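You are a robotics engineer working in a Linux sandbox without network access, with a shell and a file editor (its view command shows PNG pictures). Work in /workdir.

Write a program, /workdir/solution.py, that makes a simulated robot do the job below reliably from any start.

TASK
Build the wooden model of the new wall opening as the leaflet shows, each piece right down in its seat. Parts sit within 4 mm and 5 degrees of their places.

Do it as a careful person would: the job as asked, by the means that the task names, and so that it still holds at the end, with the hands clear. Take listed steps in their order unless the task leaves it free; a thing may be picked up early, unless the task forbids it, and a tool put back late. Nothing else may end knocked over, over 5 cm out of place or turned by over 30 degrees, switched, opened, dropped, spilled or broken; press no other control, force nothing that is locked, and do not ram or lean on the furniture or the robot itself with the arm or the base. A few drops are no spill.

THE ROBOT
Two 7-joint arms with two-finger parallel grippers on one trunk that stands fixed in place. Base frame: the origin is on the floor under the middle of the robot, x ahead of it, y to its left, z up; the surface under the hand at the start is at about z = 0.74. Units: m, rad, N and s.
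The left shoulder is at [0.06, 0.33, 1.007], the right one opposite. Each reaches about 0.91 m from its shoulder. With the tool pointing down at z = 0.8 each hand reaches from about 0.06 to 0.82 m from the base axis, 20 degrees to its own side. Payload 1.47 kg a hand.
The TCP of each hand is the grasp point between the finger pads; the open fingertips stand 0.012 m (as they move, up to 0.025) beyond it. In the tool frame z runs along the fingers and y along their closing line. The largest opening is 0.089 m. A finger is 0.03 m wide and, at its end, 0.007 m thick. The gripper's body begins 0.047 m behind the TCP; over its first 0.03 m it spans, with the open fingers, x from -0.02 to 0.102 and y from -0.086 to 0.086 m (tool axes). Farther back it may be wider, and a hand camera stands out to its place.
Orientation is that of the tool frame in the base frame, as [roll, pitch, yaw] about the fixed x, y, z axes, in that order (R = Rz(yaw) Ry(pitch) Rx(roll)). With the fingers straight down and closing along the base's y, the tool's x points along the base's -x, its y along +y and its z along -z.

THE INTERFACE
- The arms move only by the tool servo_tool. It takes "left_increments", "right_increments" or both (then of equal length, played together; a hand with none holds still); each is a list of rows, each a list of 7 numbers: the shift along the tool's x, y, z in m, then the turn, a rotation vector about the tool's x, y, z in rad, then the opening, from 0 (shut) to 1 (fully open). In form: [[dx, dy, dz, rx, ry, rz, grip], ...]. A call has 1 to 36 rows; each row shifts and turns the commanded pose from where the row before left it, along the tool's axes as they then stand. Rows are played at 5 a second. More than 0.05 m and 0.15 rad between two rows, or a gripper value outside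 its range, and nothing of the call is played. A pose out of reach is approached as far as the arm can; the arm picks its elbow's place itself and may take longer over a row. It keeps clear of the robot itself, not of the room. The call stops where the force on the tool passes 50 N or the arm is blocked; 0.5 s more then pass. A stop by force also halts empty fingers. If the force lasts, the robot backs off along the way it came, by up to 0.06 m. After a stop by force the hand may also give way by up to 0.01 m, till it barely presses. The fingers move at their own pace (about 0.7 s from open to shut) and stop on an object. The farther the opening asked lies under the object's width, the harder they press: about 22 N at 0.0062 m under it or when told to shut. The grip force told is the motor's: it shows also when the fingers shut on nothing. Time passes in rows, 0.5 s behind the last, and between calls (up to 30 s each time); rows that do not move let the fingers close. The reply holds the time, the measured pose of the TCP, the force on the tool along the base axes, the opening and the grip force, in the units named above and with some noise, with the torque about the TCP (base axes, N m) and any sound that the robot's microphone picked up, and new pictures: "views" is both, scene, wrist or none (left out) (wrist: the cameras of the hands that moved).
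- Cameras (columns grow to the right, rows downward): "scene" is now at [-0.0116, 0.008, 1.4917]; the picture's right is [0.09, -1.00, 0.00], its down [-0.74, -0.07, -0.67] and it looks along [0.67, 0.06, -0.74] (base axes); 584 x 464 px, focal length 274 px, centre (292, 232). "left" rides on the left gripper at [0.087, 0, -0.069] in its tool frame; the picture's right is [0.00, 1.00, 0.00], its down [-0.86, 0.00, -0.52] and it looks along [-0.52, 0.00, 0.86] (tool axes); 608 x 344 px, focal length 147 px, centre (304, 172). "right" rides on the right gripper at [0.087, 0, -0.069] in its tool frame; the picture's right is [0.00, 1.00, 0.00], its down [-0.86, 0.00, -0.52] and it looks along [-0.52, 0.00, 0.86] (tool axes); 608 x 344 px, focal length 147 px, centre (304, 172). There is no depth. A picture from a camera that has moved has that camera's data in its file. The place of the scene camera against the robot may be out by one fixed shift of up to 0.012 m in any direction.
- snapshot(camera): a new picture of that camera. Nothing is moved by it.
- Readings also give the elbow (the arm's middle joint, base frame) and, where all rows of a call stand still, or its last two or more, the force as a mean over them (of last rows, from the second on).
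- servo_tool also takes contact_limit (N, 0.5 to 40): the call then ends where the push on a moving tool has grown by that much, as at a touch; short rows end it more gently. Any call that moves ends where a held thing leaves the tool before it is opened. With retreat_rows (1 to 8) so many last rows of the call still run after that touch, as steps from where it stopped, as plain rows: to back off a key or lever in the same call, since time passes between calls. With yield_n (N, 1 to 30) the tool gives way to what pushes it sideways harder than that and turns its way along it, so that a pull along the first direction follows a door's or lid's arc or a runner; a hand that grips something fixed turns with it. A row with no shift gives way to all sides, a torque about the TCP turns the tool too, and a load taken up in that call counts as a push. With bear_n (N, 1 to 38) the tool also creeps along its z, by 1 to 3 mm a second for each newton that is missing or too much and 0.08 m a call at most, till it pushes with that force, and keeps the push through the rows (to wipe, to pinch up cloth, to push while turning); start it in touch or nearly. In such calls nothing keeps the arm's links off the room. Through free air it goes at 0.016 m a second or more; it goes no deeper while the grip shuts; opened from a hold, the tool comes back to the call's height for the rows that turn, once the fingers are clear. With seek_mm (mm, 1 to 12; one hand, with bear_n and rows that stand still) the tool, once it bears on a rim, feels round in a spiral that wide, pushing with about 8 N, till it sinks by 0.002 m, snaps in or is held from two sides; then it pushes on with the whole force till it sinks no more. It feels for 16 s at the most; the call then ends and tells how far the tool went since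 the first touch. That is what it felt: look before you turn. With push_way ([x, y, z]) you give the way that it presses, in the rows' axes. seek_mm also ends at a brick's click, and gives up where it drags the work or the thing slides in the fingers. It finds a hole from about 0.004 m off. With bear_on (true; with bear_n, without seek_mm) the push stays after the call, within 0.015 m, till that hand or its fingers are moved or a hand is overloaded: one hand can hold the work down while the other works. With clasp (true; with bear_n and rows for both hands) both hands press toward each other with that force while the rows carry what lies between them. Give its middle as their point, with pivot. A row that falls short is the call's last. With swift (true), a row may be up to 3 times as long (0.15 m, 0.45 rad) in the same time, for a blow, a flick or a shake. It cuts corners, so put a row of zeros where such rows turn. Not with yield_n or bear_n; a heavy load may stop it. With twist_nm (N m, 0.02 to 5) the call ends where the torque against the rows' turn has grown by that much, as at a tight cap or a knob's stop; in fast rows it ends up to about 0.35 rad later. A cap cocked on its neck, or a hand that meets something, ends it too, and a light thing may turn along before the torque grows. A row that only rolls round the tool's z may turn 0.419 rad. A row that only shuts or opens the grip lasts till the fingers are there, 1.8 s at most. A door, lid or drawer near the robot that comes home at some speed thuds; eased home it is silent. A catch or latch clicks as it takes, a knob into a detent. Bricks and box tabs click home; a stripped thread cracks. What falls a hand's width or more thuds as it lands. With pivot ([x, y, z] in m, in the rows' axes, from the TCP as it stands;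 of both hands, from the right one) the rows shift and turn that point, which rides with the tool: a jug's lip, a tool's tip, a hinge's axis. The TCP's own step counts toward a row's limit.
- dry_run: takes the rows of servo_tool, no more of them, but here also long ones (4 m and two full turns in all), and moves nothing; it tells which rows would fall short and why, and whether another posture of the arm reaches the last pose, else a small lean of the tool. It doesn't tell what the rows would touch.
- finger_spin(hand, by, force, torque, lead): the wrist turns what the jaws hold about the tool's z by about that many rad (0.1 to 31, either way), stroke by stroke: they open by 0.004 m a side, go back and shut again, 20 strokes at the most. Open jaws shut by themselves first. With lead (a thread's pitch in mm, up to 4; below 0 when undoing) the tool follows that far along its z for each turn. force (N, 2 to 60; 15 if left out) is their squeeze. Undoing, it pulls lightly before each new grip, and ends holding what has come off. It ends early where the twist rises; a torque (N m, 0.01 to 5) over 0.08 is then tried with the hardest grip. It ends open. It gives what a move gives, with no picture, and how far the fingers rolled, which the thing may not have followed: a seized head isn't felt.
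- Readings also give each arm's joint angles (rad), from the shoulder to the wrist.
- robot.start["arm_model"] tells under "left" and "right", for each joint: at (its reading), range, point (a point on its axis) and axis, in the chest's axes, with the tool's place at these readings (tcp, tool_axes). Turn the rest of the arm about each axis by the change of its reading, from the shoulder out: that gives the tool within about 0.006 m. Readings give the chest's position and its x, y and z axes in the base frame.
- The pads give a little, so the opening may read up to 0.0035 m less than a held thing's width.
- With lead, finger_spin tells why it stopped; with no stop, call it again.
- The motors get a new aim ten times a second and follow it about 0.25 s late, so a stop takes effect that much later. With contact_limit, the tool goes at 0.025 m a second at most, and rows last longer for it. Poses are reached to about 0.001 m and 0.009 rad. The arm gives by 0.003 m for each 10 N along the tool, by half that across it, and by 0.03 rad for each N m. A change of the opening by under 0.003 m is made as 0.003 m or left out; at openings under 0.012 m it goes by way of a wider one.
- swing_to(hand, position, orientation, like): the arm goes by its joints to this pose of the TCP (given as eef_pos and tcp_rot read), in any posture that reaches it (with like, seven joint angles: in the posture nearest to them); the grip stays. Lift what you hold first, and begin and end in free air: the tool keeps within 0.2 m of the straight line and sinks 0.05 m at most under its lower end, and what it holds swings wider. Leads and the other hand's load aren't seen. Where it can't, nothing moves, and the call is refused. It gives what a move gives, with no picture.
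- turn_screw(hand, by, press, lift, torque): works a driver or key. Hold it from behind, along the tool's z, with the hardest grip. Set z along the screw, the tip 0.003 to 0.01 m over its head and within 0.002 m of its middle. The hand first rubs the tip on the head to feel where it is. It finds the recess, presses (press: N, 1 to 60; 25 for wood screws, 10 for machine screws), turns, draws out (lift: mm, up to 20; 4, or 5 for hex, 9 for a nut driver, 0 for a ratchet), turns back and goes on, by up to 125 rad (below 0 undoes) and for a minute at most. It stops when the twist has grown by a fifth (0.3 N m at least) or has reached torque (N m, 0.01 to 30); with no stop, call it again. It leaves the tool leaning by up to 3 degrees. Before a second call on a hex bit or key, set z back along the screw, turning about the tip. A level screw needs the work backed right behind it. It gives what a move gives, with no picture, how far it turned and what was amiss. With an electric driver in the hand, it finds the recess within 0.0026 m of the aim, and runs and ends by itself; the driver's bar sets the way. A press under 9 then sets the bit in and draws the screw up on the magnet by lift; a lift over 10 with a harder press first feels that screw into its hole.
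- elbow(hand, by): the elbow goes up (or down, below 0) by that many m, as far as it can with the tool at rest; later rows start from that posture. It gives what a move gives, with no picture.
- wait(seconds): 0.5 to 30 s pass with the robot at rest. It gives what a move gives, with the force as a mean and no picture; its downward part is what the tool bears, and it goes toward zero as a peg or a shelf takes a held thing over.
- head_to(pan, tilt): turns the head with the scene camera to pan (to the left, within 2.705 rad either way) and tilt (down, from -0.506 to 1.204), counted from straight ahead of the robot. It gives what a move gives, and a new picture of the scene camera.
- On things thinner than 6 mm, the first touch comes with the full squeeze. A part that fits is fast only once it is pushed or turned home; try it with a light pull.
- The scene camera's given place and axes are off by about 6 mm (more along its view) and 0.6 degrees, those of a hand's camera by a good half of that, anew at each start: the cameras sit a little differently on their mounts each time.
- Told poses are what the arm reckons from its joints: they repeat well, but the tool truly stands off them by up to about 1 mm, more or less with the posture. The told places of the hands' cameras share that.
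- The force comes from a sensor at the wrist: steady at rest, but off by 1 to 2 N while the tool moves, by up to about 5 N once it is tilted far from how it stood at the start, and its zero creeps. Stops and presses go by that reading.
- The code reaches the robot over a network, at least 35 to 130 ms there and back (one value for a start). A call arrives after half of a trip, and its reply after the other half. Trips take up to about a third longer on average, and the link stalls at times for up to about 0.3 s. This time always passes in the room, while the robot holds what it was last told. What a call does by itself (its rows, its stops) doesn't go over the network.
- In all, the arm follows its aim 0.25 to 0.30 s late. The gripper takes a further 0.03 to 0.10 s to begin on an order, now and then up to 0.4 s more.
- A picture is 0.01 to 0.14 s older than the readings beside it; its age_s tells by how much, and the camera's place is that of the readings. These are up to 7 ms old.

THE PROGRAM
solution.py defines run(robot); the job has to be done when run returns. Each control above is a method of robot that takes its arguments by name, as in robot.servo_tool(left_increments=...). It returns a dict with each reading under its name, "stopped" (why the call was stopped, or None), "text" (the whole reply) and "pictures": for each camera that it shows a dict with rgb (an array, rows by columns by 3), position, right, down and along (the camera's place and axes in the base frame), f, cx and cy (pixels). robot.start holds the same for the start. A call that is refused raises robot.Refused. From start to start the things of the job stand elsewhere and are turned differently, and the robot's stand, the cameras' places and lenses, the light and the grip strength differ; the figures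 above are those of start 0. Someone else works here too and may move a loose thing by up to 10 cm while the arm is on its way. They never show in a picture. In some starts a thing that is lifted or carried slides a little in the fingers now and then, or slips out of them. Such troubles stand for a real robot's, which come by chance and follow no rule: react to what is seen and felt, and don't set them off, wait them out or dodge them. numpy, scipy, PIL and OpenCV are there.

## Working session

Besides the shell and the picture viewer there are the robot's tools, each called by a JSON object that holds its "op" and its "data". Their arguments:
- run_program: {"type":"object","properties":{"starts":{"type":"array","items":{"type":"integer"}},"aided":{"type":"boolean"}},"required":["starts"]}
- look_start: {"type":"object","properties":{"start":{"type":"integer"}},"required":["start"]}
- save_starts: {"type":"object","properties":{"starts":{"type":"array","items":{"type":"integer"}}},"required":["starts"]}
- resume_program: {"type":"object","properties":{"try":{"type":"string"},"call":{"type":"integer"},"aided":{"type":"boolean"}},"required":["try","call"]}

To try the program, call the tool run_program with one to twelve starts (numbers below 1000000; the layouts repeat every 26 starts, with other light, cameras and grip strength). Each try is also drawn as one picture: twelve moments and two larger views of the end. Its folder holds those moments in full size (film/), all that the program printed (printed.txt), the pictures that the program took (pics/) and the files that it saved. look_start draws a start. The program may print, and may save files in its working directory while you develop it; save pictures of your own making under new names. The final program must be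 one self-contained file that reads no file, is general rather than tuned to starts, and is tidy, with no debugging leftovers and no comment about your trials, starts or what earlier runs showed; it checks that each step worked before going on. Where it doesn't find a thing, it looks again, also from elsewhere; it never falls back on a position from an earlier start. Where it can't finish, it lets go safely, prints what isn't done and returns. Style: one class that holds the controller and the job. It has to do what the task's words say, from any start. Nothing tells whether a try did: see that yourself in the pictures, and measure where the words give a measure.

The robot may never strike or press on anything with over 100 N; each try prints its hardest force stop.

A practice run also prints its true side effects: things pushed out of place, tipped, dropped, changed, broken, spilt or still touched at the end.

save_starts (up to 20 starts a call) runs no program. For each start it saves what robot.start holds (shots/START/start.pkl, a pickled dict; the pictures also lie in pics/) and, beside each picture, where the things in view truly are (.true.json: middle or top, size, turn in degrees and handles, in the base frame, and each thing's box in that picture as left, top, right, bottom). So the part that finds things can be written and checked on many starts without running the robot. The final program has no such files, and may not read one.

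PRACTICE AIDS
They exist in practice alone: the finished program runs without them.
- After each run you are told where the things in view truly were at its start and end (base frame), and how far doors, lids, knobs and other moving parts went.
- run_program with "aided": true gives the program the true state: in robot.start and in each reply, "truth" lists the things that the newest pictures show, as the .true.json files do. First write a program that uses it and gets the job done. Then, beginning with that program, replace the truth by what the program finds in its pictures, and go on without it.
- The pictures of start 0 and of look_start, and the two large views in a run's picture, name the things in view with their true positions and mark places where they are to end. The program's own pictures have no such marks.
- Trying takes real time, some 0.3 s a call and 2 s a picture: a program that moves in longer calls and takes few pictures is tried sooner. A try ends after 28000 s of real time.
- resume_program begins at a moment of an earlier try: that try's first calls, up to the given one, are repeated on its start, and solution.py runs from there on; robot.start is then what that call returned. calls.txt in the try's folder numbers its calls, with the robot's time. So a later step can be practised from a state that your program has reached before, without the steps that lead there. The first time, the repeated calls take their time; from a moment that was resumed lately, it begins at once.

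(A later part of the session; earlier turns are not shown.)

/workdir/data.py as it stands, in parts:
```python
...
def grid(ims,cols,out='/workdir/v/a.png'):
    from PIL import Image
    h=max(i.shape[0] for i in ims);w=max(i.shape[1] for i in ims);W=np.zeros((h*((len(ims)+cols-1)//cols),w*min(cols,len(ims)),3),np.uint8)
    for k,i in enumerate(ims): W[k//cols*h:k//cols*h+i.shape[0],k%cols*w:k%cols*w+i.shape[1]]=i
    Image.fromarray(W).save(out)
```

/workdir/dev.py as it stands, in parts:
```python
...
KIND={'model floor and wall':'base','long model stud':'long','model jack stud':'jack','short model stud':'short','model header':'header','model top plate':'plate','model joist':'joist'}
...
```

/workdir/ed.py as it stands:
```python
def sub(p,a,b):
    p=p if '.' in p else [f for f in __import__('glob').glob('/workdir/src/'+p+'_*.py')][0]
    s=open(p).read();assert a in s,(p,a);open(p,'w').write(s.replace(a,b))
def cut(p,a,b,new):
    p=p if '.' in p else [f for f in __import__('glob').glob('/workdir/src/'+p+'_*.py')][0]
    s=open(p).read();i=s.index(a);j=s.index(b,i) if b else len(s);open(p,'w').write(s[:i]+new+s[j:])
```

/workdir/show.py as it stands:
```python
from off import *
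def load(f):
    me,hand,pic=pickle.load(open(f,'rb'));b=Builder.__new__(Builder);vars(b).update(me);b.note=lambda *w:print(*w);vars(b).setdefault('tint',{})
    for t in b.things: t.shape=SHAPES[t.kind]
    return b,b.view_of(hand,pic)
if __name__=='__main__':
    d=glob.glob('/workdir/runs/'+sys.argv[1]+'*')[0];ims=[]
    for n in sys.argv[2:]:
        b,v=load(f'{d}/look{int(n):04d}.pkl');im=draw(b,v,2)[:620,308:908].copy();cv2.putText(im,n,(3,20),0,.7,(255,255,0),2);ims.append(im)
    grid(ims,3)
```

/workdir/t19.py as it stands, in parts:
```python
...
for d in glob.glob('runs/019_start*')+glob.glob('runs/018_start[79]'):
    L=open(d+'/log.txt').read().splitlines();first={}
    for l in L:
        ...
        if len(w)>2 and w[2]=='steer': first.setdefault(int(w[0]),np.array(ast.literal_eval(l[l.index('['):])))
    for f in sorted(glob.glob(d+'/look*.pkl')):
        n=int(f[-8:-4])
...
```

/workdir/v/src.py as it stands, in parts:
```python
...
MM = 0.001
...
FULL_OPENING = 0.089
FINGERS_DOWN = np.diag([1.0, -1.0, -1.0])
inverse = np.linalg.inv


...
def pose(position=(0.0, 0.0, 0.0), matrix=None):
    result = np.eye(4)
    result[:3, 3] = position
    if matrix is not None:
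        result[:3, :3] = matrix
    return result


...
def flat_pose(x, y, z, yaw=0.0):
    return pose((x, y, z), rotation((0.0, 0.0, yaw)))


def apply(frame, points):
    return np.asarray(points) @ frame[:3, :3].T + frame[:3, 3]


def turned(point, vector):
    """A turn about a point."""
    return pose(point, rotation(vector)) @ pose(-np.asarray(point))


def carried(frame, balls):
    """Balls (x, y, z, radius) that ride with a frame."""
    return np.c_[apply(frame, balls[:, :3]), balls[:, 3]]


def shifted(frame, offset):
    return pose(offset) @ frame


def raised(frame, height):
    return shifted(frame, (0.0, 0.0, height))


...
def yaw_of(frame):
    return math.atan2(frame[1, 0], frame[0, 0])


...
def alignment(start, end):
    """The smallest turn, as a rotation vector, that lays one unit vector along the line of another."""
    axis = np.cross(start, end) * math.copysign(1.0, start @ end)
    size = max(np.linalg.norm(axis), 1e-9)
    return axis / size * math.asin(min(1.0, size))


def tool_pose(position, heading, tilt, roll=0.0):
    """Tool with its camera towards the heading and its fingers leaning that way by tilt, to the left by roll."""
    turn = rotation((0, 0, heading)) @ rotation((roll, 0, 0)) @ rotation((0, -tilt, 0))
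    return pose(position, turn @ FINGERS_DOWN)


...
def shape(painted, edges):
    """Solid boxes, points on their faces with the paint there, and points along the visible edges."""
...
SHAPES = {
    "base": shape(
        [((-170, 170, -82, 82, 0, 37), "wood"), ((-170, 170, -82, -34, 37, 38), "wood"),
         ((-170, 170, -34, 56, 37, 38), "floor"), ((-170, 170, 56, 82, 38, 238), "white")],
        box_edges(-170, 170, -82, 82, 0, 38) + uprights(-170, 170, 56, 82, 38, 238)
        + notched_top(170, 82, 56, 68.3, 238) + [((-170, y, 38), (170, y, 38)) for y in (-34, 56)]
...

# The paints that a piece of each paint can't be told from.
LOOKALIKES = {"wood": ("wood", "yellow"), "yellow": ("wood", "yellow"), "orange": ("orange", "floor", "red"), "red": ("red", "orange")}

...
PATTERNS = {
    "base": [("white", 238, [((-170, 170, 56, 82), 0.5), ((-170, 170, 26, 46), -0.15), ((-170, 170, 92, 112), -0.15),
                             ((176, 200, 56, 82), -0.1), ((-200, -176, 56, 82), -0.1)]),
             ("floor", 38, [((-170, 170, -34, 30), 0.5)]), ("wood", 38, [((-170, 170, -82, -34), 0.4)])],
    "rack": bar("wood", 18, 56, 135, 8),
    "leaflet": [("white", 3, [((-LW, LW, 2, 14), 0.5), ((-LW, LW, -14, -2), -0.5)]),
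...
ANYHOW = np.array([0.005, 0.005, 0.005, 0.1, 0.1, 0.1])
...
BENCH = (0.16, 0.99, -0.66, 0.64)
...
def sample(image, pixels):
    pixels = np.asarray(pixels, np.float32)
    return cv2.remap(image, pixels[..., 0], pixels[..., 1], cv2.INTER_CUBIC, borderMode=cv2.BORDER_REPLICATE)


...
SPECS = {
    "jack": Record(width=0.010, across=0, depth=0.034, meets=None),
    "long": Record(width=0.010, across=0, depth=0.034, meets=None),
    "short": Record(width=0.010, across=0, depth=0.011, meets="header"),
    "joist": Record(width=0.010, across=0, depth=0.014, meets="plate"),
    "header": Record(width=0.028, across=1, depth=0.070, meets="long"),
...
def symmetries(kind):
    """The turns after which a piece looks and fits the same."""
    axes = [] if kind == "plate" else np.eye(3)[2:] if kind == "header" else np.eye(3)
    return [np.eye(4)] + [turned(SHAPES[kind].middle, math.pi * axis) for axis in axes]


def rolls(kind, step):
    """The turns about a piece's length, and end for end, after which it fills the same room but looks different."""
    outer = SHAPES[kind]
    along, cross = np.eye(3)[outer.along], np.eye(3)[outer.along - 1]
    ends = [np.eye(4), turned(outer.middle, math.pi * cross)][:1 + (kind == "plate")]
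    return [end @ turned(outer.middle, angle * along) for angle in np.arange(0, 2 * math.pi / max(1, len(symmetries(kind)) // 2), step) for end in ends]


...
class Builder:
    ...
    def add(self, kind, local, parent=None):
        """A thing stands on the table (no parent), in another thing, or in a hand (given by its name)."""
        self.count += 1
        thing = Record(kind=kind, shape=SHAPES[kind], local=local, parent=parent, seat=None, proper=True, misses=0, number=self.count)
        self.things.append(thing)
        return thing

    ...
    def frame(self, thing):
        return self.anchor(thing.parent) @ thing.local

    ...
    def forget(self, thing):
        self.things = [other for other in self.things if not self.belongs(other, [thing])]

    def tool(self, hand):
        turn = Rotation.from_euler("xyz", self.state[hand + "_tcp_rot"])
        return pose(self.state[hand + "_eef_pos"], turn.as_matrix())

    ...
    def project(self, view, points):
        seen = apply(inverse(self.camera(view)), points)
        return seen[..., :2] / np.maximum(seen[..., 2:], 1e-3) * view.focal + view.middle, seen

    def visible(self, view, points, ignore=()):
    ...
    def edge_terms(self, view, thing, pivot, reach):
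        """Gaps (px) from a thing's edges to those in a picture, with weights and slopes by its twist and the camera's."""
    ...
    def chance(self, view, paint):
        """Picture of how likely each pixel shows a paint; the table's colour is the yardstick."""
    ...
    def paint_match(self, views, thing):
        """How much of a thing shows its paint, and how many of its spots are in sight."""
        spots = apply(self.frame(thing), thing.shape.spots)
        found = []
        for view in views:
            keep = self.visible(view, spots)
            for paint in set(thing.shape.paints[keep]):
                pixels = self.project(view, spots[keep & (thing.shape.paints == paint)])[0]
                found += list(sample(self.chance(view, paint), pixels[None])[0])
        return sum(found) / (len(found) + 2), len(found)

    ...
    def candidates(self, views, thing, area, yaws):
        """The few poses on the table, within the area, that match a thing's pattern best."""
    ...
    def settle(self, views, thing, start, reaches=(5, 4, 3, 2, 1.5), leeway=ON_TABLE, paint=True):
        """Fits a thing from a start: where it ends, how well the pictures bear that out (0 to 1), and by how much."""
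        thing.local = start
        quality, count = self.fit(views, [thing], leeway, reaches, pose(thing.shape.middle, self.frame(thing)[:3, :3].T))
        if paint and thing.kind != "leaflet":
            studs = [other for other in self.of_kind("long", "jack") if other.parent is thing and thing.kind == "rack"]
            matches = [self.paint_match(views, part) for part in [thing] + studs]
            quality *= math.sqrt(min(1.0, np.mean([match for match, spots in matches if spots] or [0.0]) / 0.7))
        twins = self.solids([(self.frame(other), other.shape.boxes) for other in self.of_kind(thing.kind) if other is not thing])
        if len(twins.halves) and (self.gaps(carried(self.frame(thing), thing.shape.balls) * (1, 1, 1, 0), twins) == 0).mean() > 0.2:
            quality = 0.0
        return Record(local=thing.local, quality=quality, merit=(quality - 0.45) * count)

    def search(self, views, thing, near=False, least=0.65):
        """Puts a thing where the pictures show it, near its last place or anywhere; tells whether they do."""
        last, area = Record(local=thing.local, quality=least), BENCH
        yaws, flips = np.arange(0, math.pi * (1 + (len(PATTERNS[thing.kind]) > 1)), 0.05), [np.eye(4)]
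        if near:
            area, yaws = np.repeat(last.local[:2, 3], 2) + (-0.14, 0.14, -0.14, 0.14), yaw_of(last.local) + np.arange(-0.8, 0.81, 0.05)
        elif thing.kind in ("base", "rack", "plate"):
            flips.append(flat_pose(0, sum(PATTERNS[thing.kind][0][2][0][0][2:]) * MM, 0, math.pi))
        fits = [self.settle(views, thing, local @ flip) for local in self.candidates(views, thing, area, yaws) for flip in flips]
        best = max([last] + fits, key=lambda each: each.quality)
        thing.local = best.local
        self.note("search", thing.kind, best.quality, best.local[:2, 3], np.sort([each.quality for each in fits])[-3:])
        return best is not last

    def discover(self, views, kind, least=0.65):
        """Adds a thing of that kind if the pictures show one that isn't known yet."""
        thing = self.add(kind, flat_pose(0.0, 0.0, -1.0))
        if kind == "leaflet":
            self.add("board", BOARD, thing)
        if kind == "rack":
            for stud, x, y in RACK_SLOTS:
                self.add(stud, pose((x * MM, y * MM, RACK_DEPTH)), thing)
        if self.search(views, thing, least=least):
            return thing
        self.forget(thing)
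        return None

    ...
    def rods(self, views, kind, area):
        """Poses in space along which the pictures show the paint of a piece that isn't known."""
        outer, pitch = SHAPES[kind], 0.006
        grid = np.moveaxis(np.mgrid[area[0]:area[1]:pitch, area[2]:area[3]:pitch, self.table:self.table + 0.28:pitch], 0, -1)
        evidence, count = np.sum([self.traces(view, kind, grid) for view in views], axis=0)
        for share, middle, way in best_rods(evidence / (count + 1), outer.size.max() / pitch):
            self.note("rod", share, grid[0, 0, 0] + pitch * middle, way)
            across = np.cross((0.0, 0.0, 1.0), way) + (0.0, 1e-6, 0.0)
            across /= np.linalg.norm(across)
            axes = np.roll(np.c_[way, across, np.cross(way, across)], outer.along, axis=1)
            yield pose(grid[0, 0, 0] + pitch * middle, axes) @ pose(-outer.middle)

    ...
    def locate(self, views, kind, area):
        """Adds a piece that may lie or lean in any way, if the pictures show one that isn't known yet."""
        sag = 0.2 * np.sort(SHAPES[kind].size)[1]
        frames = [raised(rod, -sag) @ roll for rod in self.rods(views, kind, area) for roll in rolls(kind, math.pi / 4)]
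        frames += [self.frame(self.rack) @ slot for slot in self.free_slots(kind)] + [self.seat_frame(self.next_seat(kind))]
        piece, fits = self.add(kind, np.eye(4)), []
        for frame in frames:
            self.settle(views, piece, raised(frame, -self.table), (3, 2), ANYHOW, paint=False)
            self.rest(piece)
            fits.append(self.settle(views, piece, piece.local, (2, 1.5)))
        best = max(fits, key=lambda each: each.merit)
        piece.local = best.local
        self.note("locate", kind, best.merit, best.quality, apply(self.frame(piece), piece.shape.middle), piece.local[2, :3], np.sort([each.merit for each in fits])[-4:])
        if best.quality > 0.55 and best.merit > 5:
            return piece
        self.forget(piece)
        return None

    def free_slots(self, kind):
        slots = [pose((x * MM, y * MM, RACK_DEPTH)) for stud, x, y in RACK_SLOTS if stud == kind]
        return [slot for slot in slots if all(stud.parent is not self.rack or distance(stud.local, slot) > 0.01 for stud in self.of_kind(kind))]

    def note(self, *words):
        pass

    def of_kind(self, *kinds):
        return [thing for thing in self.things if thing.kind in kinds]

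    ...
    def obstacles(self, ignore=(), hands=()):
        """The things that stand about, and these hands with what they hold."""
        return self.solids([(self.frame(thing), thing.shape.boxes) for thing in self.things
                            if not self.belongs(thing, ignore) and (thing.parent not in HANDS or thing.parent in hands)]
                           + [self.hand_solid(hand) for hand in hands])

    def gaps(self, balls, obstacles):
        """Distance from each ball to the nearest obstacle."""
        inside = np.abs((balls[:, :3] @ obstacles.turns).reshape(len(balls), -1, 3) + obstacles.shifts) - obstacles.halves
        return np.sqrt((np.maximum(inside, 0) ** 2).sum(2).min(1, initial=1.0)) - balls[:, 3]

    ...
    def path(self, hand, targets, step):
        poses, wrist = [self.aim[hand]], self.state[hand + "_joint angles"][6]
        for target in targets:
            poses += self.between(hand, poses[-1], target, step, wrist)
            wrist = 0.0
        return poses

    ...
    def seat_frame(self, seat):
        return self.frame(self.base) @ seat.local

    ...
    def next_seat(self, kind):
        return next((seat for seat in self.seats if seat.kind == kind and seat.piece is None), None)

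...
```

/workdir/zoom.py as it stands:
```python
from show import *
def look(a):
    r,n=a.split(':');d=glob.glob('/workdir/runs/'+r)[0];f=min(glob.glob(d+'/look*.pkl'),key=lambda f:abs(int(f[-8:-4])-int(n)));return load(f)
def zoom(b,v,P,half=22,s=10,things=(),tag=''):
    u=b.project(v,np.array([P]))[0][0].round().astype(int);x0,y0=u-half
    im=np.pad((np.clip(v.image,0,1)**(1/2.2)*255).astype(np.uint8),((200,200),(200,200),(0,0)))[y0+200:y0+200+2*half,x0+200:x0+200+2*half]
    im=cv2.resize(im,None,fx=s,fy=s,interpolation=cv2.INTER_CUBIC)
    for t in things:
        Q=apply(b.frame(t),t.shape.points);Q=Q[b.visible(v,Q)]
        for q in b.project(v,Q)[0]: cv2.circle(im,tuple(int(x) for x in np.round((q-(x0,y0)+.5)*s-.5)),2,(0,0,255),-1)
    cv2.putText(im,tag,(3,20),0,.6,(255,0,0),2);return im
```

```bash
cd /workdir && export OMP_NUM_THREADS=1 OPENBLAS_NUM_THREADS=1; cat > t26.py <<'E'
from zoom import *
ims=[]
for a in sys.argv[1:]:
    b,v=look(a);t=b.base
    print(b.settle([v],t,t.local,paint=False).quality)
    im=cv2.resize((np.clip(v.image,0,1)**(1/2.2)*255).astype(np.uint8),None,fx=3,fy=3,interpolation=cv2.INTER_CUBIC)
    P=apply(b.frame(t),t.shape.points);P=P[b.visible(v,P)];T=b.edge_terms(v,t,np.eye(4),1.5)
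    for u,g,w,s in zip(b.project(v,P)[0],T.gaps,T.weights,T.share):
        if s>0.3: cv2.circle(im,tuple(int(x) for x in np.round((u+.5)*3-.5)),2,(0,255,0) if abs(g)<.7 and w>.7*s else (255,0,0) if w>.7*s else (0,0,255),-1)
    ims.append(im[380:,:1200] if len(ims)==0 else im[:650,300:1500])
grid(ims,1)
E
python t26.py 021_start48:227 021_start30:229
```

```text
0.6208989787179477
0.6609777609587302
```

View /workdir/v/a.png

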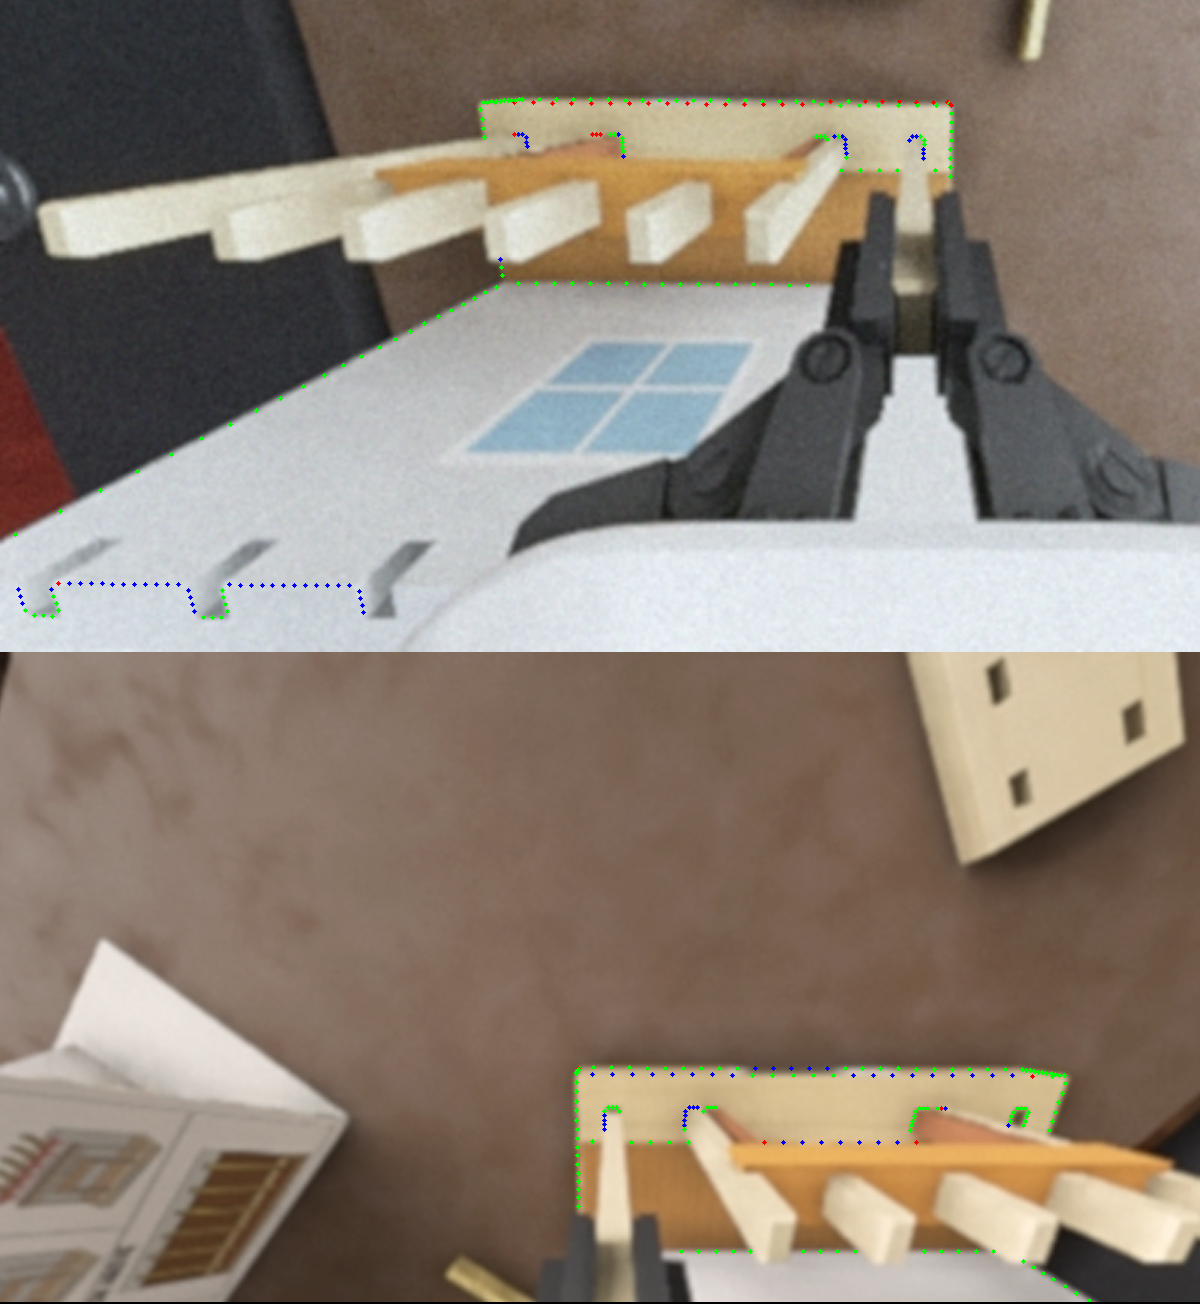

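```bash
cd /workdir && export OMP_NUM_THREADS=1 OPENBLAS_NUM_THREADS=1; cat > t27.py <<'E'
# offline bench for locate: events = (run, call, kind)
from show import *
import re,os
def events():
    E=[]
    for d in sorted(glob.glob('runs/01[89]_*')+glob.glob('runs/02*_*')):
        if not os.path.exists(d+'/log.txt'): continue
        seen={};last=None
        for l in open(d+'/log.txt'):
            w=l.split()
            if len(w)>3 and w[2]=='locate' and w[3] in SPECS and (w[0],w[3])!=last:
                last=(w[0],w[3]);seen[w[3]]=seen.get(w[3],0)+1
                if seen[w[3]]<=4: E.append((d,int(w[0]),w[3],float(w[5])))
    return E
def case(d,n,k=4):
    F=[f for f in sorted(glob.glob(d+'/look*.pkl')) if int(f[-8:-4])<=n][-k:]
    L=[load(f) for f in F];b=L[-1][0];b.note=lambda *w:None
    T={}
    for bb,v in L:
        for t in bb.state.get('truth') or []: T[(t['name'],tuple(np.round(t['centre'],2)))]=t
    return b,[v for _,v in L],list(T.values())
if __name__=='__main__':
    E=events();part,parts=int(sys.argv[1]),int(sys.argv[2])
    for d,n,kind,q in E[part::parts]:
        if len(sys.argv)>3 and not any(a in '%s:%d:%s'%(d,n,kind) for a in sys.argv[3:]): continue
        try: b,V,T=case(d,n)
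        except Exception as e: print(d,n,'bad',repr(e)[:50]);continue
        U=[t for t in T if KIND.get(t['name'])==kind and all(np.linalg.norm(apply(b.frame(u),u.shape.middle)-t['centre'])>.012 for u in b.of_kind(kind))]
        c=np.mean([v.tool[:2,3] for v in V],0);t0=time.time();N=[];b.note=lambda *w:N.append(w)
        p=b.locate(V,kind,np.repeat(c,2)+(-.3,.3,-.3,.3));w=[x for x in N if x[0]=='locate'][0]
        s='%s:%d %s old %.2f new %.2f/%.0f'%(d[5:],n,kind,q,w[3],w[2])
        if p:
            m=apply(b.frame(p),p.shape.middle);s+=' tilt %.0f'%math.degrees(math.acos(min(1,p.local[2,2])))
            if U: t=min(U,key=lambda t:np.linalg.norm(m-t['centre']));s+=' (true %d) err %s'%(t['tilt'],((t['centre']-m)*1000).round(0))
            else: s+=' NO TRUTH %s'%m
        else: s+=' NONE '+str([(t['centre'],t['tilt']) for t in U])
        print(s,'%.0fs'%(time.time()-t0),flush=True)
E
cat > v/e.py <<'E'
from ed import *
sub('c','''math.sqrt(min(1.0, np.mean([match for match, spots in matches if spots] or [0.0]) / 0.7))''','''math.sqrt(np.clip(np.mean([match for match, spots in matches if spots] or [0.0]) / 0.7, 0, 1))''')
E
PYTHONPATH=. python v/e.py; (timeout 550 python t27.py 0 2 > v/l0.txt 2>&1 &  timeout 550 python t27.py 1 2 > v/l1.txt 2>&1; wait); sort v/l0.txt v/l1.txt | cut -c1-150
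```

```text
018_start10:119 jack old 0.71 new 0.78/71 tilt 0 (true 0) err [-1.  1. -1.] 2s
018_start10:129 jack old 0.69 new 0.77/69 tilt 0 (true 0) err [-0.  1. -1.] 2s
018_start10:141 jack old 0.73 new 0.73/76 tilt 0 (true 0) err [-1.  1. -0.] 2s
018_start10:151 jack old 0.70 new 0.73/87 tilt 0 (true 0) err [ -0.   1. -13.] 2s
018_start11:374 plate old 0.81 new 0.71/215 tilt 53 (true 135) err [ 4.  4. -2.] 5s
018_start11:465 joist old 0.76 new 0.58/31 tilt 87 (true 82) err [ 13.   5. -12.] 2s
018_start11:588 joist old 0.96 new 0.96/145 tilt 90 (true 61) err [ 294. -238.  135.] 2s
018_start14:240 long old 0.89 new 0.90/135 tilt 90 (true 90) err [ 1. -1. -0.] 2s
018_start2:335 short old 0.93 new 0.91/86 tilt 90 (true 90) err [ 1. -0. -0.] 2s
018_start7:437 joist old 0.87 new 0.89/86 tilt 53 NO TRUTH [0.55 0.14 0.76] 2s
018_start7:447 joist old 0.90 new 0.89/129 tilt 45 NO TRUTH [0.54 0.14 0.75] 2s
018_start9:318 long old 0.90 new 0.91/134 tilt 90 (true 90) err [-0. -1. -0.] 2s
019_start10:564 short old 0.45 new 0.37/-1 NONE [([0.402, -0.054, 0.927], 0)] 2s
019_start10:582 short old 0.67 new 0.57/7 tilt 0 (true 0) err [-133.  246.  161.] 2s
019_start11:141 jack old 0.94 new 0.93/84 tilt 90 (true 90) err [ 1. -0.  0.] 2s
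019_start11:218 jack old 0.87 new 0.86/76 tilt 90 (true 90) err [ 0. -0. -0.] 2s
019_start11:33 header old 0.70 new 0.61/70 tilt 88 (true 0) err [ -0.   4. -15.] 3s
019_start11:45 header old 0.73 new 0.75/163 tilt 21 (true 0) err [-5. -1. -0.] 3s
019_start11:57 header old 0.96 new 0.72/156 tilt 24 (true 0) err [-5. -1. -2.] 3s
019_start11:579 joist old 0.84 new 0.76/105 tilt 40 (true 0) err [ 2. -1. -4.] 2s
019_start11:590 joist old 0.80 new 0.80/95 tilt 0 (true 0) err [-0.  1.  1.] 2s
019_start14:487 short old 0.42 new 0.50/3 NONE [([0.622, -0.029, 0.927], 1)] 2s
019_start14:505 short old 0.53 new 0.72/10 tilt 1 (true 1) err [ 1. -0. -1.] 2s
019_start14:514 short old 0.62 new 0.64/9 tilt 58 (true 1) err [ 130. -525.  -67.] 2s
019_start14:523 short old 0.48 new 0.52/15 NONE [([0.622, -0.029, 0.927], 1)] 2s
021_start26:167 header old 0.96 new 0.69/117 tilt 0 (true 0) err [ 2.  3. -0.] 2s
021_start30:365 plate old 0.72 new 0.69/76 tilt 90 (true 0) err [-5. -2.  0.] 4s
021_start35:160 header old 0.77 new 0.90/216 tilt 0 (true 0) err [-1.  1.  0.] 2s
021_start36:36 plate old 0.60 new 0.57/86 tilt 48 (true 0) err [  2.  -4. -10.] 4s
021_start36:50 plate old 0.67 new 0.56/78 tilt 43 (true 0) err [ 1. -6. -4.] 4s
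021_start36:64 plate old 0.66 new 0.57/83 tilt 43 (true 0) err [ 1. -6. -4.] 4s
021_start36:753 header old 0.65 new 0.64/97 tilt 23 (true 0) err [ 6. -1.  0.] 2s
021_start36:78 plate old 0.57 new 0.67/162 tilt 23 (true 0) err [ 1. -7. -3.] 4s
021_start36:819 header old 0.51 new 0.75/175 tilt 4 (true 0) err [-0.  1. -4.] 2s
021_start36:836 header old 0.91 new 0.22/-8 NONE [([0.648, 0.334, 0.754], 0)] 2s
021_start42:30 plate old 0.55 new 0.54/70 NONE [([0.424, -0.01, 0.756], 0)] 4s
021_start42:4757 joist old 0.90 new 0.89/140 tilt 90 (true 90) err [2. 0. 0.] 2s
021_start42:48 plate old 0.66 new 0.64/126 tilt 71 (true 0) err [6. 1. 2.] 4s
021_start42:62 plate old 0.51 new 0.51/52 NONE [([0.424, -0.01, 0.756], 0)] 4s
021_start42:80 plate old 0.64 new 0.59/90 tilt 71 (true 0) err [6. 1. 4.] 4s
021_start44:393 joist old 0.89 new 0.82/61 tilt 71 (true 104) err [2. 1. 3.] 2s
021_start44:68 plate old 0.56 new 0.70/246 tilt 19 (true 0) err [-7.  5. -2.] 4s
021_start48:585 joist old 0.00 new 0.81/129 tilt 0 (true 0) err [ 0. -2.  1.] 1s
021_start48:71 joist old 0.86 new 0.85/145 tilt 0 (true 0) err [-0. -1.  1.] 2s
021_start51:362 joist old 0.95 new 0.95/183 tilt 0 NO TRUTH [0.55 0.33 0.75] 2s
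021_start51:425 joist old 0.91 new 0.61/50 tilt 48 (true 90) err [-3.  5.  5.] 2s
021_start51:479 joist old 0.72 new 0.72/53 tilt 8 (true 6) err [ 0. -2. -1.] 2s
021_start51:87 joist old 0.97 new 0.97/168 tilt 0 (true 0) err [-1. -1.  1.] 2s
```

```bash
cd /workdir && export OMP_NUM_THREADS=1 OPENBLAS_NUM_THREADS=1; cat > v/e.py <<'E'
from ed import *
sub('a','''FINGERS_DOWN = np.diag([1.0, -1.0, -1.0])
''','''FINGERS_DOWN = np.diag([1.0, -1.0, -1.0])
UP = np.array([0.0, 0.0, 1.0])
''')
sub('a','''def tool_pose(position''','''def level_across(way):
    """The level unit vector at a right angle to a direction."""
    across = np.cross(UP, way) + (0.0, 1e-6, 0.0)
    return across / np.linalg.norm(across)


def tool_pose(position''')
sub('c','''                found += list(sample(self.chance(view, paint), pixels[None])[0])
''','''                found += list(np.max([sample(self.chance(view, each), pixels[None])[0] for each in (paint, PALER.get(paint, paint))], axis=0))
''')
sub('b','''# The paints that a piece of each paint can't be told from.
''','''# What a paint turns into under glare, and the paints that a piece of each paint can't be told from.
PALER = {"yellow": "wood"}
''')
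cut('c','''    def search(self''','''    def discover(self''','''    def polish(self, thing, best, fitter):
        """Like edges lie side by side, so a fit is tried again from jumps along and across the thing's length."""
        for _ in range(3):
            along = best.local[:3, thing.shape.along]
            jumps = [length * along for length in (0.012, 0.027, 0.054)] + [0.009 * level_across(along)]
            rival = max((fitter(shifted(best.local, sign * jump)) for jump in jumps for sign in (-1, 1)), key=lambda each: each.merit)
            if rival.merit < best.merit + 3 or rival.quality < best.quality - 0.03:
                break
            best = rival
        thing.local = best.local
        return best

    def matches(self, views, thing, near):
        """Fits of a thing from the places where the pictures show its pattern, near its last place or anywhere."""
        area, flips = BENCH, [np.eye(4)]
        yaws = np.arange(0, math.pi * (1 + (len(PATTERNS[thing.kind]) > 1)), 0.05)
        if near:
            area, yaws = np.repeat(thing.local[:2, 3], 2) + (-0.14, 0.14, -0.14, 0.14), yaw_of(thing.local) + np.arange(-0.8, 0.81, 0.05)
        elif thing.kind in ("base", "rack", "plate"):
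            flips.append(flat_pose(0, sum(PATTERNS[thing.kind][0][2][0][0][2:]) * MM, 0, math.pi))
        return [self.settle(views, thing, local @ flip) for local in self.candidates(views, thing, area, yaws) for flip in flips]

    def search(self, views, thing, near=False, least=0.65):
        """Puts a thing where the pictures show it; tells whether they do."""
        last = thing.local
        best = max(self.matches(views, thing, near), key=lambda each: each.quality, default=Record(quality=0.0))
        if 0.3 < best.quality < 0.85 or (thing.kind == "plate" and best.quality):
            best = self.polish(thing, best, functools.partial(self.settle, views, thing))
        thing.local = best.local if best.quality > least else last
        self.note("search", thing.kind, best.quality, thing.local[:2, 3])
        return best.quality > least

''')
cut('c','''            across = np.cross((0.0, 0.0, 1.0), way)''','''    def free_slots''','''            axes = np.roll(np.c_[way, level_across(way), np.cross(way, level_across(way))], outer.along, axis=1)
            yield pose(grid[0, 0, 0] + pitch * middle - self.table * UP, axes) @ pose(-outer.middle)

    def laid_flat(self, outer, local):
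        """The nearest pose in which a shape lies with a face on the table."""
        flat = turned(apply(local, outer.middle), alignment(local[:3, np.abs(local[2, :3]).argmax()], UP)) @ local
        return raised(flat, -apply(flat, outer.corners)[:, 2].min())

    def rest(self, piece):
        """Turns a loose piece's frame the right way up where its symmetry allows, and lays it flat if it nearly is."""
        local = max((piece.local @ turn for turn in symmetries(piece.kind)), key=lambda each: each[2, 2])
        flat = self.laid_flat(piece.shape, local)
        near = np.abs(apply(flat, piece.shape.corners) - apply(local, piece.shape.corners)).max() < 0.0055
        piece.local = flat if near else local
        return near

    def settle_anyhow(self, views, piece, start):
        """Fits a piece that may lean in any way; one that has nothing to lean on is less likely."""
        self.settle(views, piece, start, (4, 3, 2), ANYHOW, paint=False)
        flat = self.rest(piece)
        result = self.settle(views, piece, piece.local, (2, 1.5))
        if not flat and self.gaps(carried(self.frame(piece), piece.shape.balls), self.obstacles([piece])).min() > 0.006:
            result.merit -= 0.2 * abs(result.merit)
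        return result

    def locate(self, views, kind, area):
        """Adds a piece that may lie or lean in any way, if the pictures show one that isn't known yet."""
        outer = SHAPES[kind]
        rods = [raised(rod, -0.2 * np.sort(outer.size)[1]) for rod in self.rods(views, kind, area)]
        homes = [self.frame(self.rack) @ slot for slot in self.free_slots(kind)] + [self.seat_frame(self.next_seat(kind))]
        starts = [rod @ roll for rod in rods for roll in rolls(kind, math.pi / 4)] + [raised(home, -self.table) for home in homes]
        piece = self.add(kind, np.eye(4))
        fits = [self.settle_anyhow(views, piece, start) for start in starts]
        for rod, roll, aside in itertools.product(rods, rolls(kind, math.pi / 2), (-0.008, 0.0, 0.008)):
            if apply(rod, outer.middle)[2] < 0.06 and abs(rod[2, outer.along]) < 0.4:
                start = self.laid_flat(outer, shifted(rod, aside * level_across(rod[:3, outer.along])) @ roll)
                fits.append(self.settle(views, piece, start))
        fits = [self.polish(piece, fit, functools.partial(self.settle_anyhow, views, piece))
                for fit in sorted(fits, key=lambda each: -each.merit)[:3]]
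        best = max(fits, key=lambda each: each.merit)
        piece.local = best.local
        self.rest(piece)
        self.note("locate", kind, best.merit, best.quality, apply(self.frame(piece), piece.shape.middle), piece.local[2, :3], np.sort([each.merit for each in fits])[-4:])
        if best.quality > 0.55 and best.merit > 5:
            return piece
        self.forget(piece)
        return None

''')
E
PYTHONPATH=. python v/e.py; (timeout 570 python t27.py 0 2 > v/l0.txt 2>&1 &  timeout 570 python t27.py 1 2 > v/l1.txt 2>&1; wait); sort v/l0.txt v/l1.txt | cut -c1-150
```

```text
018_start10:119 jack old 0.71 new 0.71/55 tilt 0 (true 0) err [-0.  1.  4.] 3s
018_start10:129 jack old 0.69 new 0.77/70 tilt 0 (true 0) err [-0.  1. -2.] 3s
018_start10:141 jack old 0.73 new 0.68/69 tilt 0 (true 0) err [ -1.   1. -14.] 3s
018_start10:151 jack old 0.70 new 0.73/87 tilt 0 (true 0) err [ -0.   1. -13.] 4s
018_start11:374 plate old 0.81 new 0.76/257 tilt 58 (true 135) err [ 0. -5.  1.] 13s
018_start11:465 joist old 0.76 new 0.88/96 tilt 82 (true 82) err [-0.  1.  0.] 4s
018_start11:588 joist old 0.96 new 0.96/146 tilt 90 (true 61) err [ 294. -238.  135.] 3s
018_start14:240 long old 0.89 new 0.91/138 tilt 90 (true 90) err [ 1. -2. -0.] 5s
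018_start2:335 short old 0.93 new 0.95/93 tilt 90 (true 90) err [ 1. -0. -0.] 4s
018_start7:437 joist old 0.87 new 0.84/73 tilt 0 NO TRUTH [0.55 0.14 0.75] 3s
018_start7:447 joist old 0.90 new 0.91/130 tilt 0 NO TRUTH [0.54 0.14 0.75] 4s
018_start9:318 long old 0.90 new 0.91/138 tilt 90 (true 90) err [-0. -1. -0.] 5s
019_start10:564 short old 0.45 new 0.71/8 tilt 1 (true 0) err [-7.  2. 51.] 3s
019_start10:582 short old 0.67 new 0.64/21 tilt 78 (true 0) err [-26. -77.  21.] 3s
019_start11:141 jack old 0.94 new 0.93/84 tilt 90 (true 90) err [ 1. -0.  0.] 3s
019_start11:218 jack old 0.87 new 0.87/78 tilt 90 (true 90) err [ 0. -0.  0.] 3s
019_start11:33 header old 0.70 new 0.96/265 tilt 0 (true 0) err [-0. -0. -0.] 5s
019_start11:45 header old 0.73 new 0.96/279 tilt 0 (true 0) err [ 0. -0. -0.] 5s
019_start11:57 header old 0.96 new 0.96/284 tilt 0 (true 0) err [-0.  0. -0.] 5s
019_start11:579 joist old 0.84 new 0.92/121 tilt 4 (true 0) err [-0.  1. -4.] 4s
019_start11:590 joist old 0.80 new 0.81/97 tilt 0 (true 0) err [-0.  1.  1.] 4s
019_start14:487 short old 0.42 new 0.53/5 NONE [([0.622, -0.029, 0.927], 1)] 3s
019_start14:505 short old 0.53 new 0.62/15 tilt 0 (true 1) err [147. 339. 161.] 3s
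019_start14:514 short old 0.62 new 0.67/9 tilt 58 (true 1) err [ 130. -525.  -67.] 3s
019_start14:523 short old 0.48 new 0.54/15 NONE [([0.622, -0.029, 0.927], 1)] 4s
021_start26:167 header old 0.96 new 0.96/255 tilt 0 (true 0) err [ 0. -1. -0.] 5s
021_start30:365 plate old 0.72 new 0.92/272 tilt 0 (true 0) err [-0. -1. -1.] 10s
021_start35:160 header old 0.77 new 0.97/254 tilt 0 (true 0) err [-2.  1. -0.] 6s
021_start36:36 plate old 0.60 new 0.92/346 tilt 0 (true 0) err [ 1.  0. -0.] 13s
021_start36:50 plate old 0.67 new 0.91/342 tilt 0 (true 0) err [ 1.  0. -0.] 12s
021_start36:64 plate old 0.66 new 0.94/362 tilt 0 (true 0) err [ 1.  0. -1.] 10s
021_start36:753 header old 0.65 new 0.89/221 tilt 0 (true 0) err [ 1.  1. -0.] 6s
021_start36:78 plate old 0.57 new 0.93/355 tilt 0 (true 0) err [ 1.  0. -1.] 10s
021_start36:819 header old 0.51 new 0.89/260 tilt 0 (true 0) err [ 1.  1. -0.] 6s
021_start36:836 header old 0.91 new 0.52/2 NONE [([0.648, 0.334, 0.754], 0)] 3s
021_start42:30 plate old 0.55 new 0.78/284 tilt 0 (true 0) err [ 2. -0. -1.] 10s
021_start42:4757 joist old 0.90 new 0.90/141 tilt 90 (true 90) err [2. 0. 0.] 4s
021_start42:48 plate old 0.66 new 0.86/314 tilt 0 (true 0) err [ 2. -1. -1.] 10s
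021_start42:62 plate old 0.51 new 0.74/270 tilt 0 (true 0) err [ 2. -0. -1.] 11s
021_start42:80 plate old 0.64 new 0.87/324 tilt 0 (true 0) err [ 2. -1. -1.] 10s
021_start44:393 joist old 0.89 new 0.85/68 tilt 81 (true 104) err [1. 1. 1.] 5s
021_start44:68 plate old 0.56 new 0.94/452 tilt 0 (true 0) err [ 1.  1. -1.] 10s
021_start48:585 joist old 0.00 new 0.95/178 tilt 0 (true 0) err [ 0. -2.  1.] 4s
021_start48:71 joist old 0.86 new 0.95/181 tilt 0 (true 0) err [ 0. -1.  1.] 3s
021_start51:362 joist old 0.95 new 0.95/183 tilt 0 NO TRUTH [0.55 0.33 0.75] 5s
021_start51:425 joist old 0.91 new 0.92/142 tilt 90 (true 90) err [-0. -1.  0.] 3s
021_start51:479 joist old 0.72 new 0.75/59 tilt 7 (true 6) err [ 0. -2. -0.] 3s
021_start51:87 joist old 0.97 new 0.98/169 tilt 0 (true 0) err [-1. -1.  1.] 4s
```

```bash
cd /workdir && export OMP_NUM_THREADS=1 OPENBLAS_NUM_THREADS=1; cat > v/e.py <<'E'
from ed import *
cut('c','''    def laid_flat(self''','''    def rest(self''','''    def laid_flat(self, kind, local):
        """The nearest pose in which a piece lies at rest on the table."""
        outer, down = SHAPES[kind], min(undersides(kind) @ local[:3, :3].T, key=lambda way: way[2])
        flat = turned(apply(local, outer.middle), alignment(down, UP)) @ local
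        return raised(flat, -apply(flat, outer.corners)[:, 2].min())

''')
sub('c','self.laid_flat(piece.shape, local)','self.laid_flat(piece.kind, local)')
sub('b','''def rolls(kind, step):''','''def undersides(kind):
    """The sides on which a piece can lie; the plate can also rest on its rim and its ledge."""
    return np.array([*np.eye(3), *-np.eye(3)] + [(0.0, 0.5 ** 0.5, 0.5 ** 0.5)] * (kind == "plate"))


def rolls(kind, step):''')
cut('c','''        homes = [self.frame(self.rack)''','''    def free_slots''','''        piece, fits = self.add(kind, np.eye(4)), []
        for start in [rod @ roll for rod in rods for roll in rolls(kind, math.pi / 4)]:
            fits.append(self.settle_anyhow(views, piece, start))
            if apply(start, outer.middle)[2] < 0.06 and (undersides(kind) @ start[2, :3]).min() < -0.92:
                flat = self.laid_flat(kind, start)
                fits += [self.settle(views, piece, shifted(flat, aside * level_across(flat[:3, outer.along]))) for aside in (-0.008, 0.0, 0.008)]
        homes = [self.frame(self.rack) @ slot for slot in self.free_slots(kind)] + [self.seat_frame(self.next_seat(kind))]
        homes = [self.settle_anyhow(views, piece, raised(home, -self.table)) for home in homes]
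        fits = [self.polish(piece, fit, functools.partial(self.settle_anyhow, views, piece))
                for fit in sorted(fits + homes, key=lambda each: -each.merit)[:3]]
        fits += [Record(local=home.local, quality=home.quality, merit=home.merit + 20) for home in homes]
        best = max(fits, key=lambda each: each.merit)
        piece.local = best.local
        self.rest(piece)
        self.note("locate", kind, best.merit, best.quality, apply(self.frame(piece), piece.shape.middle), piece.local[2, :3], np.sort([each.merit for each in fits])[-4:])
        if best.quality > 0.55 and best.merit > 25:
            return piece
        self.forget(piece)
        return None

''')
E
PYTHONPATH=. python v/e.py; (timeout 570 python t27.py 0 2 start10 start11 start14 start42:30 > v/l0.txt 2>&1 &  timeout 570 python t27.py 1 2 start10 start11 start14 start42:30 > v/l1.txt 2>&1; wait); sort v/l0.txt v/l1.txt | cut -c1-150
```

```text
018_start10:119 jack old 0.71 new 0.70/71 tilt 0 (true 0) err [-0.  1.  4.] 3s
018_start10:129 jack old 0.69 new 0.70/73 tilt 0 (true 0) err [-1.  1.  4.] 3s
018_start10:141 jack old 0.73 new 0.71/79 tilt 0 (true 0) err [-0.  1.  4.] 3s
018_start10:151 jack old 0.70 new 0.73/98 tilt 0 (true 0) err [-0.  1.  4.] 4s
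018_start11:374 plate old 0.81 new 0.76/257 tilt 58 (true 135) err [ 0. -5.  1.] 15s
018_start11:465 joist old 0.76 new 0.88/96 tilt 82 (true 82) err [-0.  1.  0.] 5s
018_start11:588 joist old 0.96 new 0.96/146 tilt 90 (true 61) err [ 294. -238.  135.] 3s
018_start14:240 long old 0.89 new 0.91/138 tilt 90 (true 90) err [ 1. -2. -0.] 5s
019_start10:564 short old 0.45 new 0.35/19 NONE [([0.402, -0.054, 0.927], 0)] 3s
019_start10:582 short old 0.67 new 0.54/27 NONE [([0.402, -0.054, 0.927], 0)] 3s
019_start11:141 jack old 0.94 new 0.93/84 tilt 90 (true 90) err [ 1. -0.  0.] 3s
019_start11:218 jack old 0.87 new 0.87/78 tilt 90 (true 90) err [ 0. -0.  0.] 3s
019_start11:33 header old 0.70 new 0.96/265 tilt 0 (true 0) err [-0. -0. -0.] 5s
019_start11:45 header old 0.73 new 0.96/279 tilt 0 (true 0) err [ 0. -0. -0.] 5s
019_start11:57 header old 0.96 new 0.96/284 tilt 0 (true 0) err [-0.  0. -0.] 5s
019_start11:579 joist old 0.84 new 0.92/121 tilt 4 (true 0) err [-0.  1. -4.] 4s
019_start11:590 joist old 0.80 new 0.81/97 tilt 0 (true 0) err [-0.  1.  1.] 4s
019_start14:487 short old 0.42 new 0.54/21 NONE [([0.622, -0.029, 0.927], 1)] 3s
019_start14:505 short old 0.53 new 0.74/31 tilt 1 (true 1) err [ 1. -0. -1.] 3s
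019_start14:514 short old 0.62 new 0.43/20 NONE [([0.622, -0.029, 0.927], 1)] 2s
019_start14:523 short old 0.48 new 0.50/22 NONE [([0.622, -0.029, 0.927], 1)] 5s
021_start42:30 plate old 0.55 new 0.78/284 tilt 0 (true 0) err [ 2. -0. -1.] 10s
```

```bash
cd /workdir && export OMP_NUM_THREADS=1 OPENBLAS_NUM_THREADS=1; cat > t28.py <<'E'
from t27 import *
from zoom import zoom
ims=[]
for a in sys.argv[1:]:
    d,n,kind=a.split(':');b,V,T=case('runs/'+d,int(n));c=np.mean([v.tool[:2,3] for v in V],0)
    U=[t for t in T if KIND.get(t['name'])==kind and all(np.linalg.norm(apply(b.frame(u),u.shape.middle)-t['centre'])>.012 for u in b.of_kind(kind))]
    b.note=lambda *w:print(*w);p=b.locate(V,kind,np.repeat(c,2)+(-.3,.3,-.3,.3));print(U)
    if not p: p=b.add(kind,raised(b.seat_frame(b.next_seat(kind)),-b.table));print(b.settle_anyhow(V,p,p.local).quality,b.paint_match(V,p),b.fit(V,[p],ANYHOW/100))
    h=75 if kind=='plate' else 30
    for v in V: ims.append(zoom(b,v,apply(b.frame(p),p.shape.middle),h,150//h,[p],n))
grid(ims,4)
E
python t28.py 018_start11:374:plate 018_start10:129:jack 019_start10:564:short 019_start14:514:short
```

```text
rod 0.6883474 [ 0.5  -0.21  0.76] [-0.12 -0.99 -0.08]
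rod 0.5096982 [ 0.49 -0.2   0.8 ] [ 0.15  0.92 -0.36]
rod 0.36476108 [ 0.49 -0.22  0.82] [0.05 0.85 0.52]
locate plate 256.5439048738273 0.7555637228661474 [ 0.51 -0.2   0.75] [-0.01  0.85  0.53] [-202.77  248.67  250.82  256.54]
[{'name': 'model top plate', 'centre': [0.508, -0.201, 0.753], 'size': [0.313, 0.032, 0.033], 'yaw': 82.0, 'tilt': 135, 'foot_top_z': [0.73, 0.776]}]
rod 0.49690312 [ 0.59 -0.23  0.82] [ 0.  0. -1.]
locate jack 73.4583845098223 0.7045637357610586 [ 0.59 -0.24  0.81] [-0. -0.  1.] [52.56 53.46 70.47 73.46]
[{'name': 'model jack stud', 'centre': [0.589, -0.234, 0.814], 'size': [0.01, 0.018, 0.14], 'yaw': -87.0, 'tilt': 0, 'foot_top_z': [0.744, 0.884]}]
rod 0.14771833 [ 0.36 -0.12  0.82] [0. 0. 1.]
rod 0.12704834 [ 0.36 -0.12  0.8 ] [-0.48 -0.24 -0.84]
rod 0.09352729 [ 0.4  -0.06  0.91] [ 0.45  0.   -0.89]
locate short 18.978977761006444 0.3478977761006444 [ 0.4  -0.06  0.93] [ 0.02 -0.01  1.  ] [13.99 14.73 17.26 18.98]
[{'name': 'short model stud', 'centre': [0.402, -0.054, 0.927], 'size': [0.01, 0.018, 0.053], 'yaw': -97.0, 'tilt': 0, 'foot_top_z': [0.9, 0.953]}]
0.3478977761006444 (np.float32(0.31766897), 1) (0.5602606162428856, 8.0)
rod 0.4512338 [0.49 0.5  1.  ] [ 0.38 -0.77  0.51]
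rod 0.44997045 [0.48 0.53 0.98] [ 0.36 -0.72  0.6 ]
rod 0.4433717 [0.49 0.5  0.99] [ 0.   -0.95  0.32]
locate short 19.615818553336272 0.42740109137272186 [ 0.62 -0.03  0.93] [-0.01 -0.01  1.  ] [ 5.69  9.05 14.22 19.62]
[{'name': 'short model stud', 'centre': [0.622, -0.029, 0.927], 'size': [0.01, 0.018, 0.053], 'yaw': -86.0, 'tilt': 1, 'foot_top_z': [0.9, 0.954]}]
0.42740109137272186 (np.float32(0.25062555), 5) (0.7168776447122748, 18.0)
```

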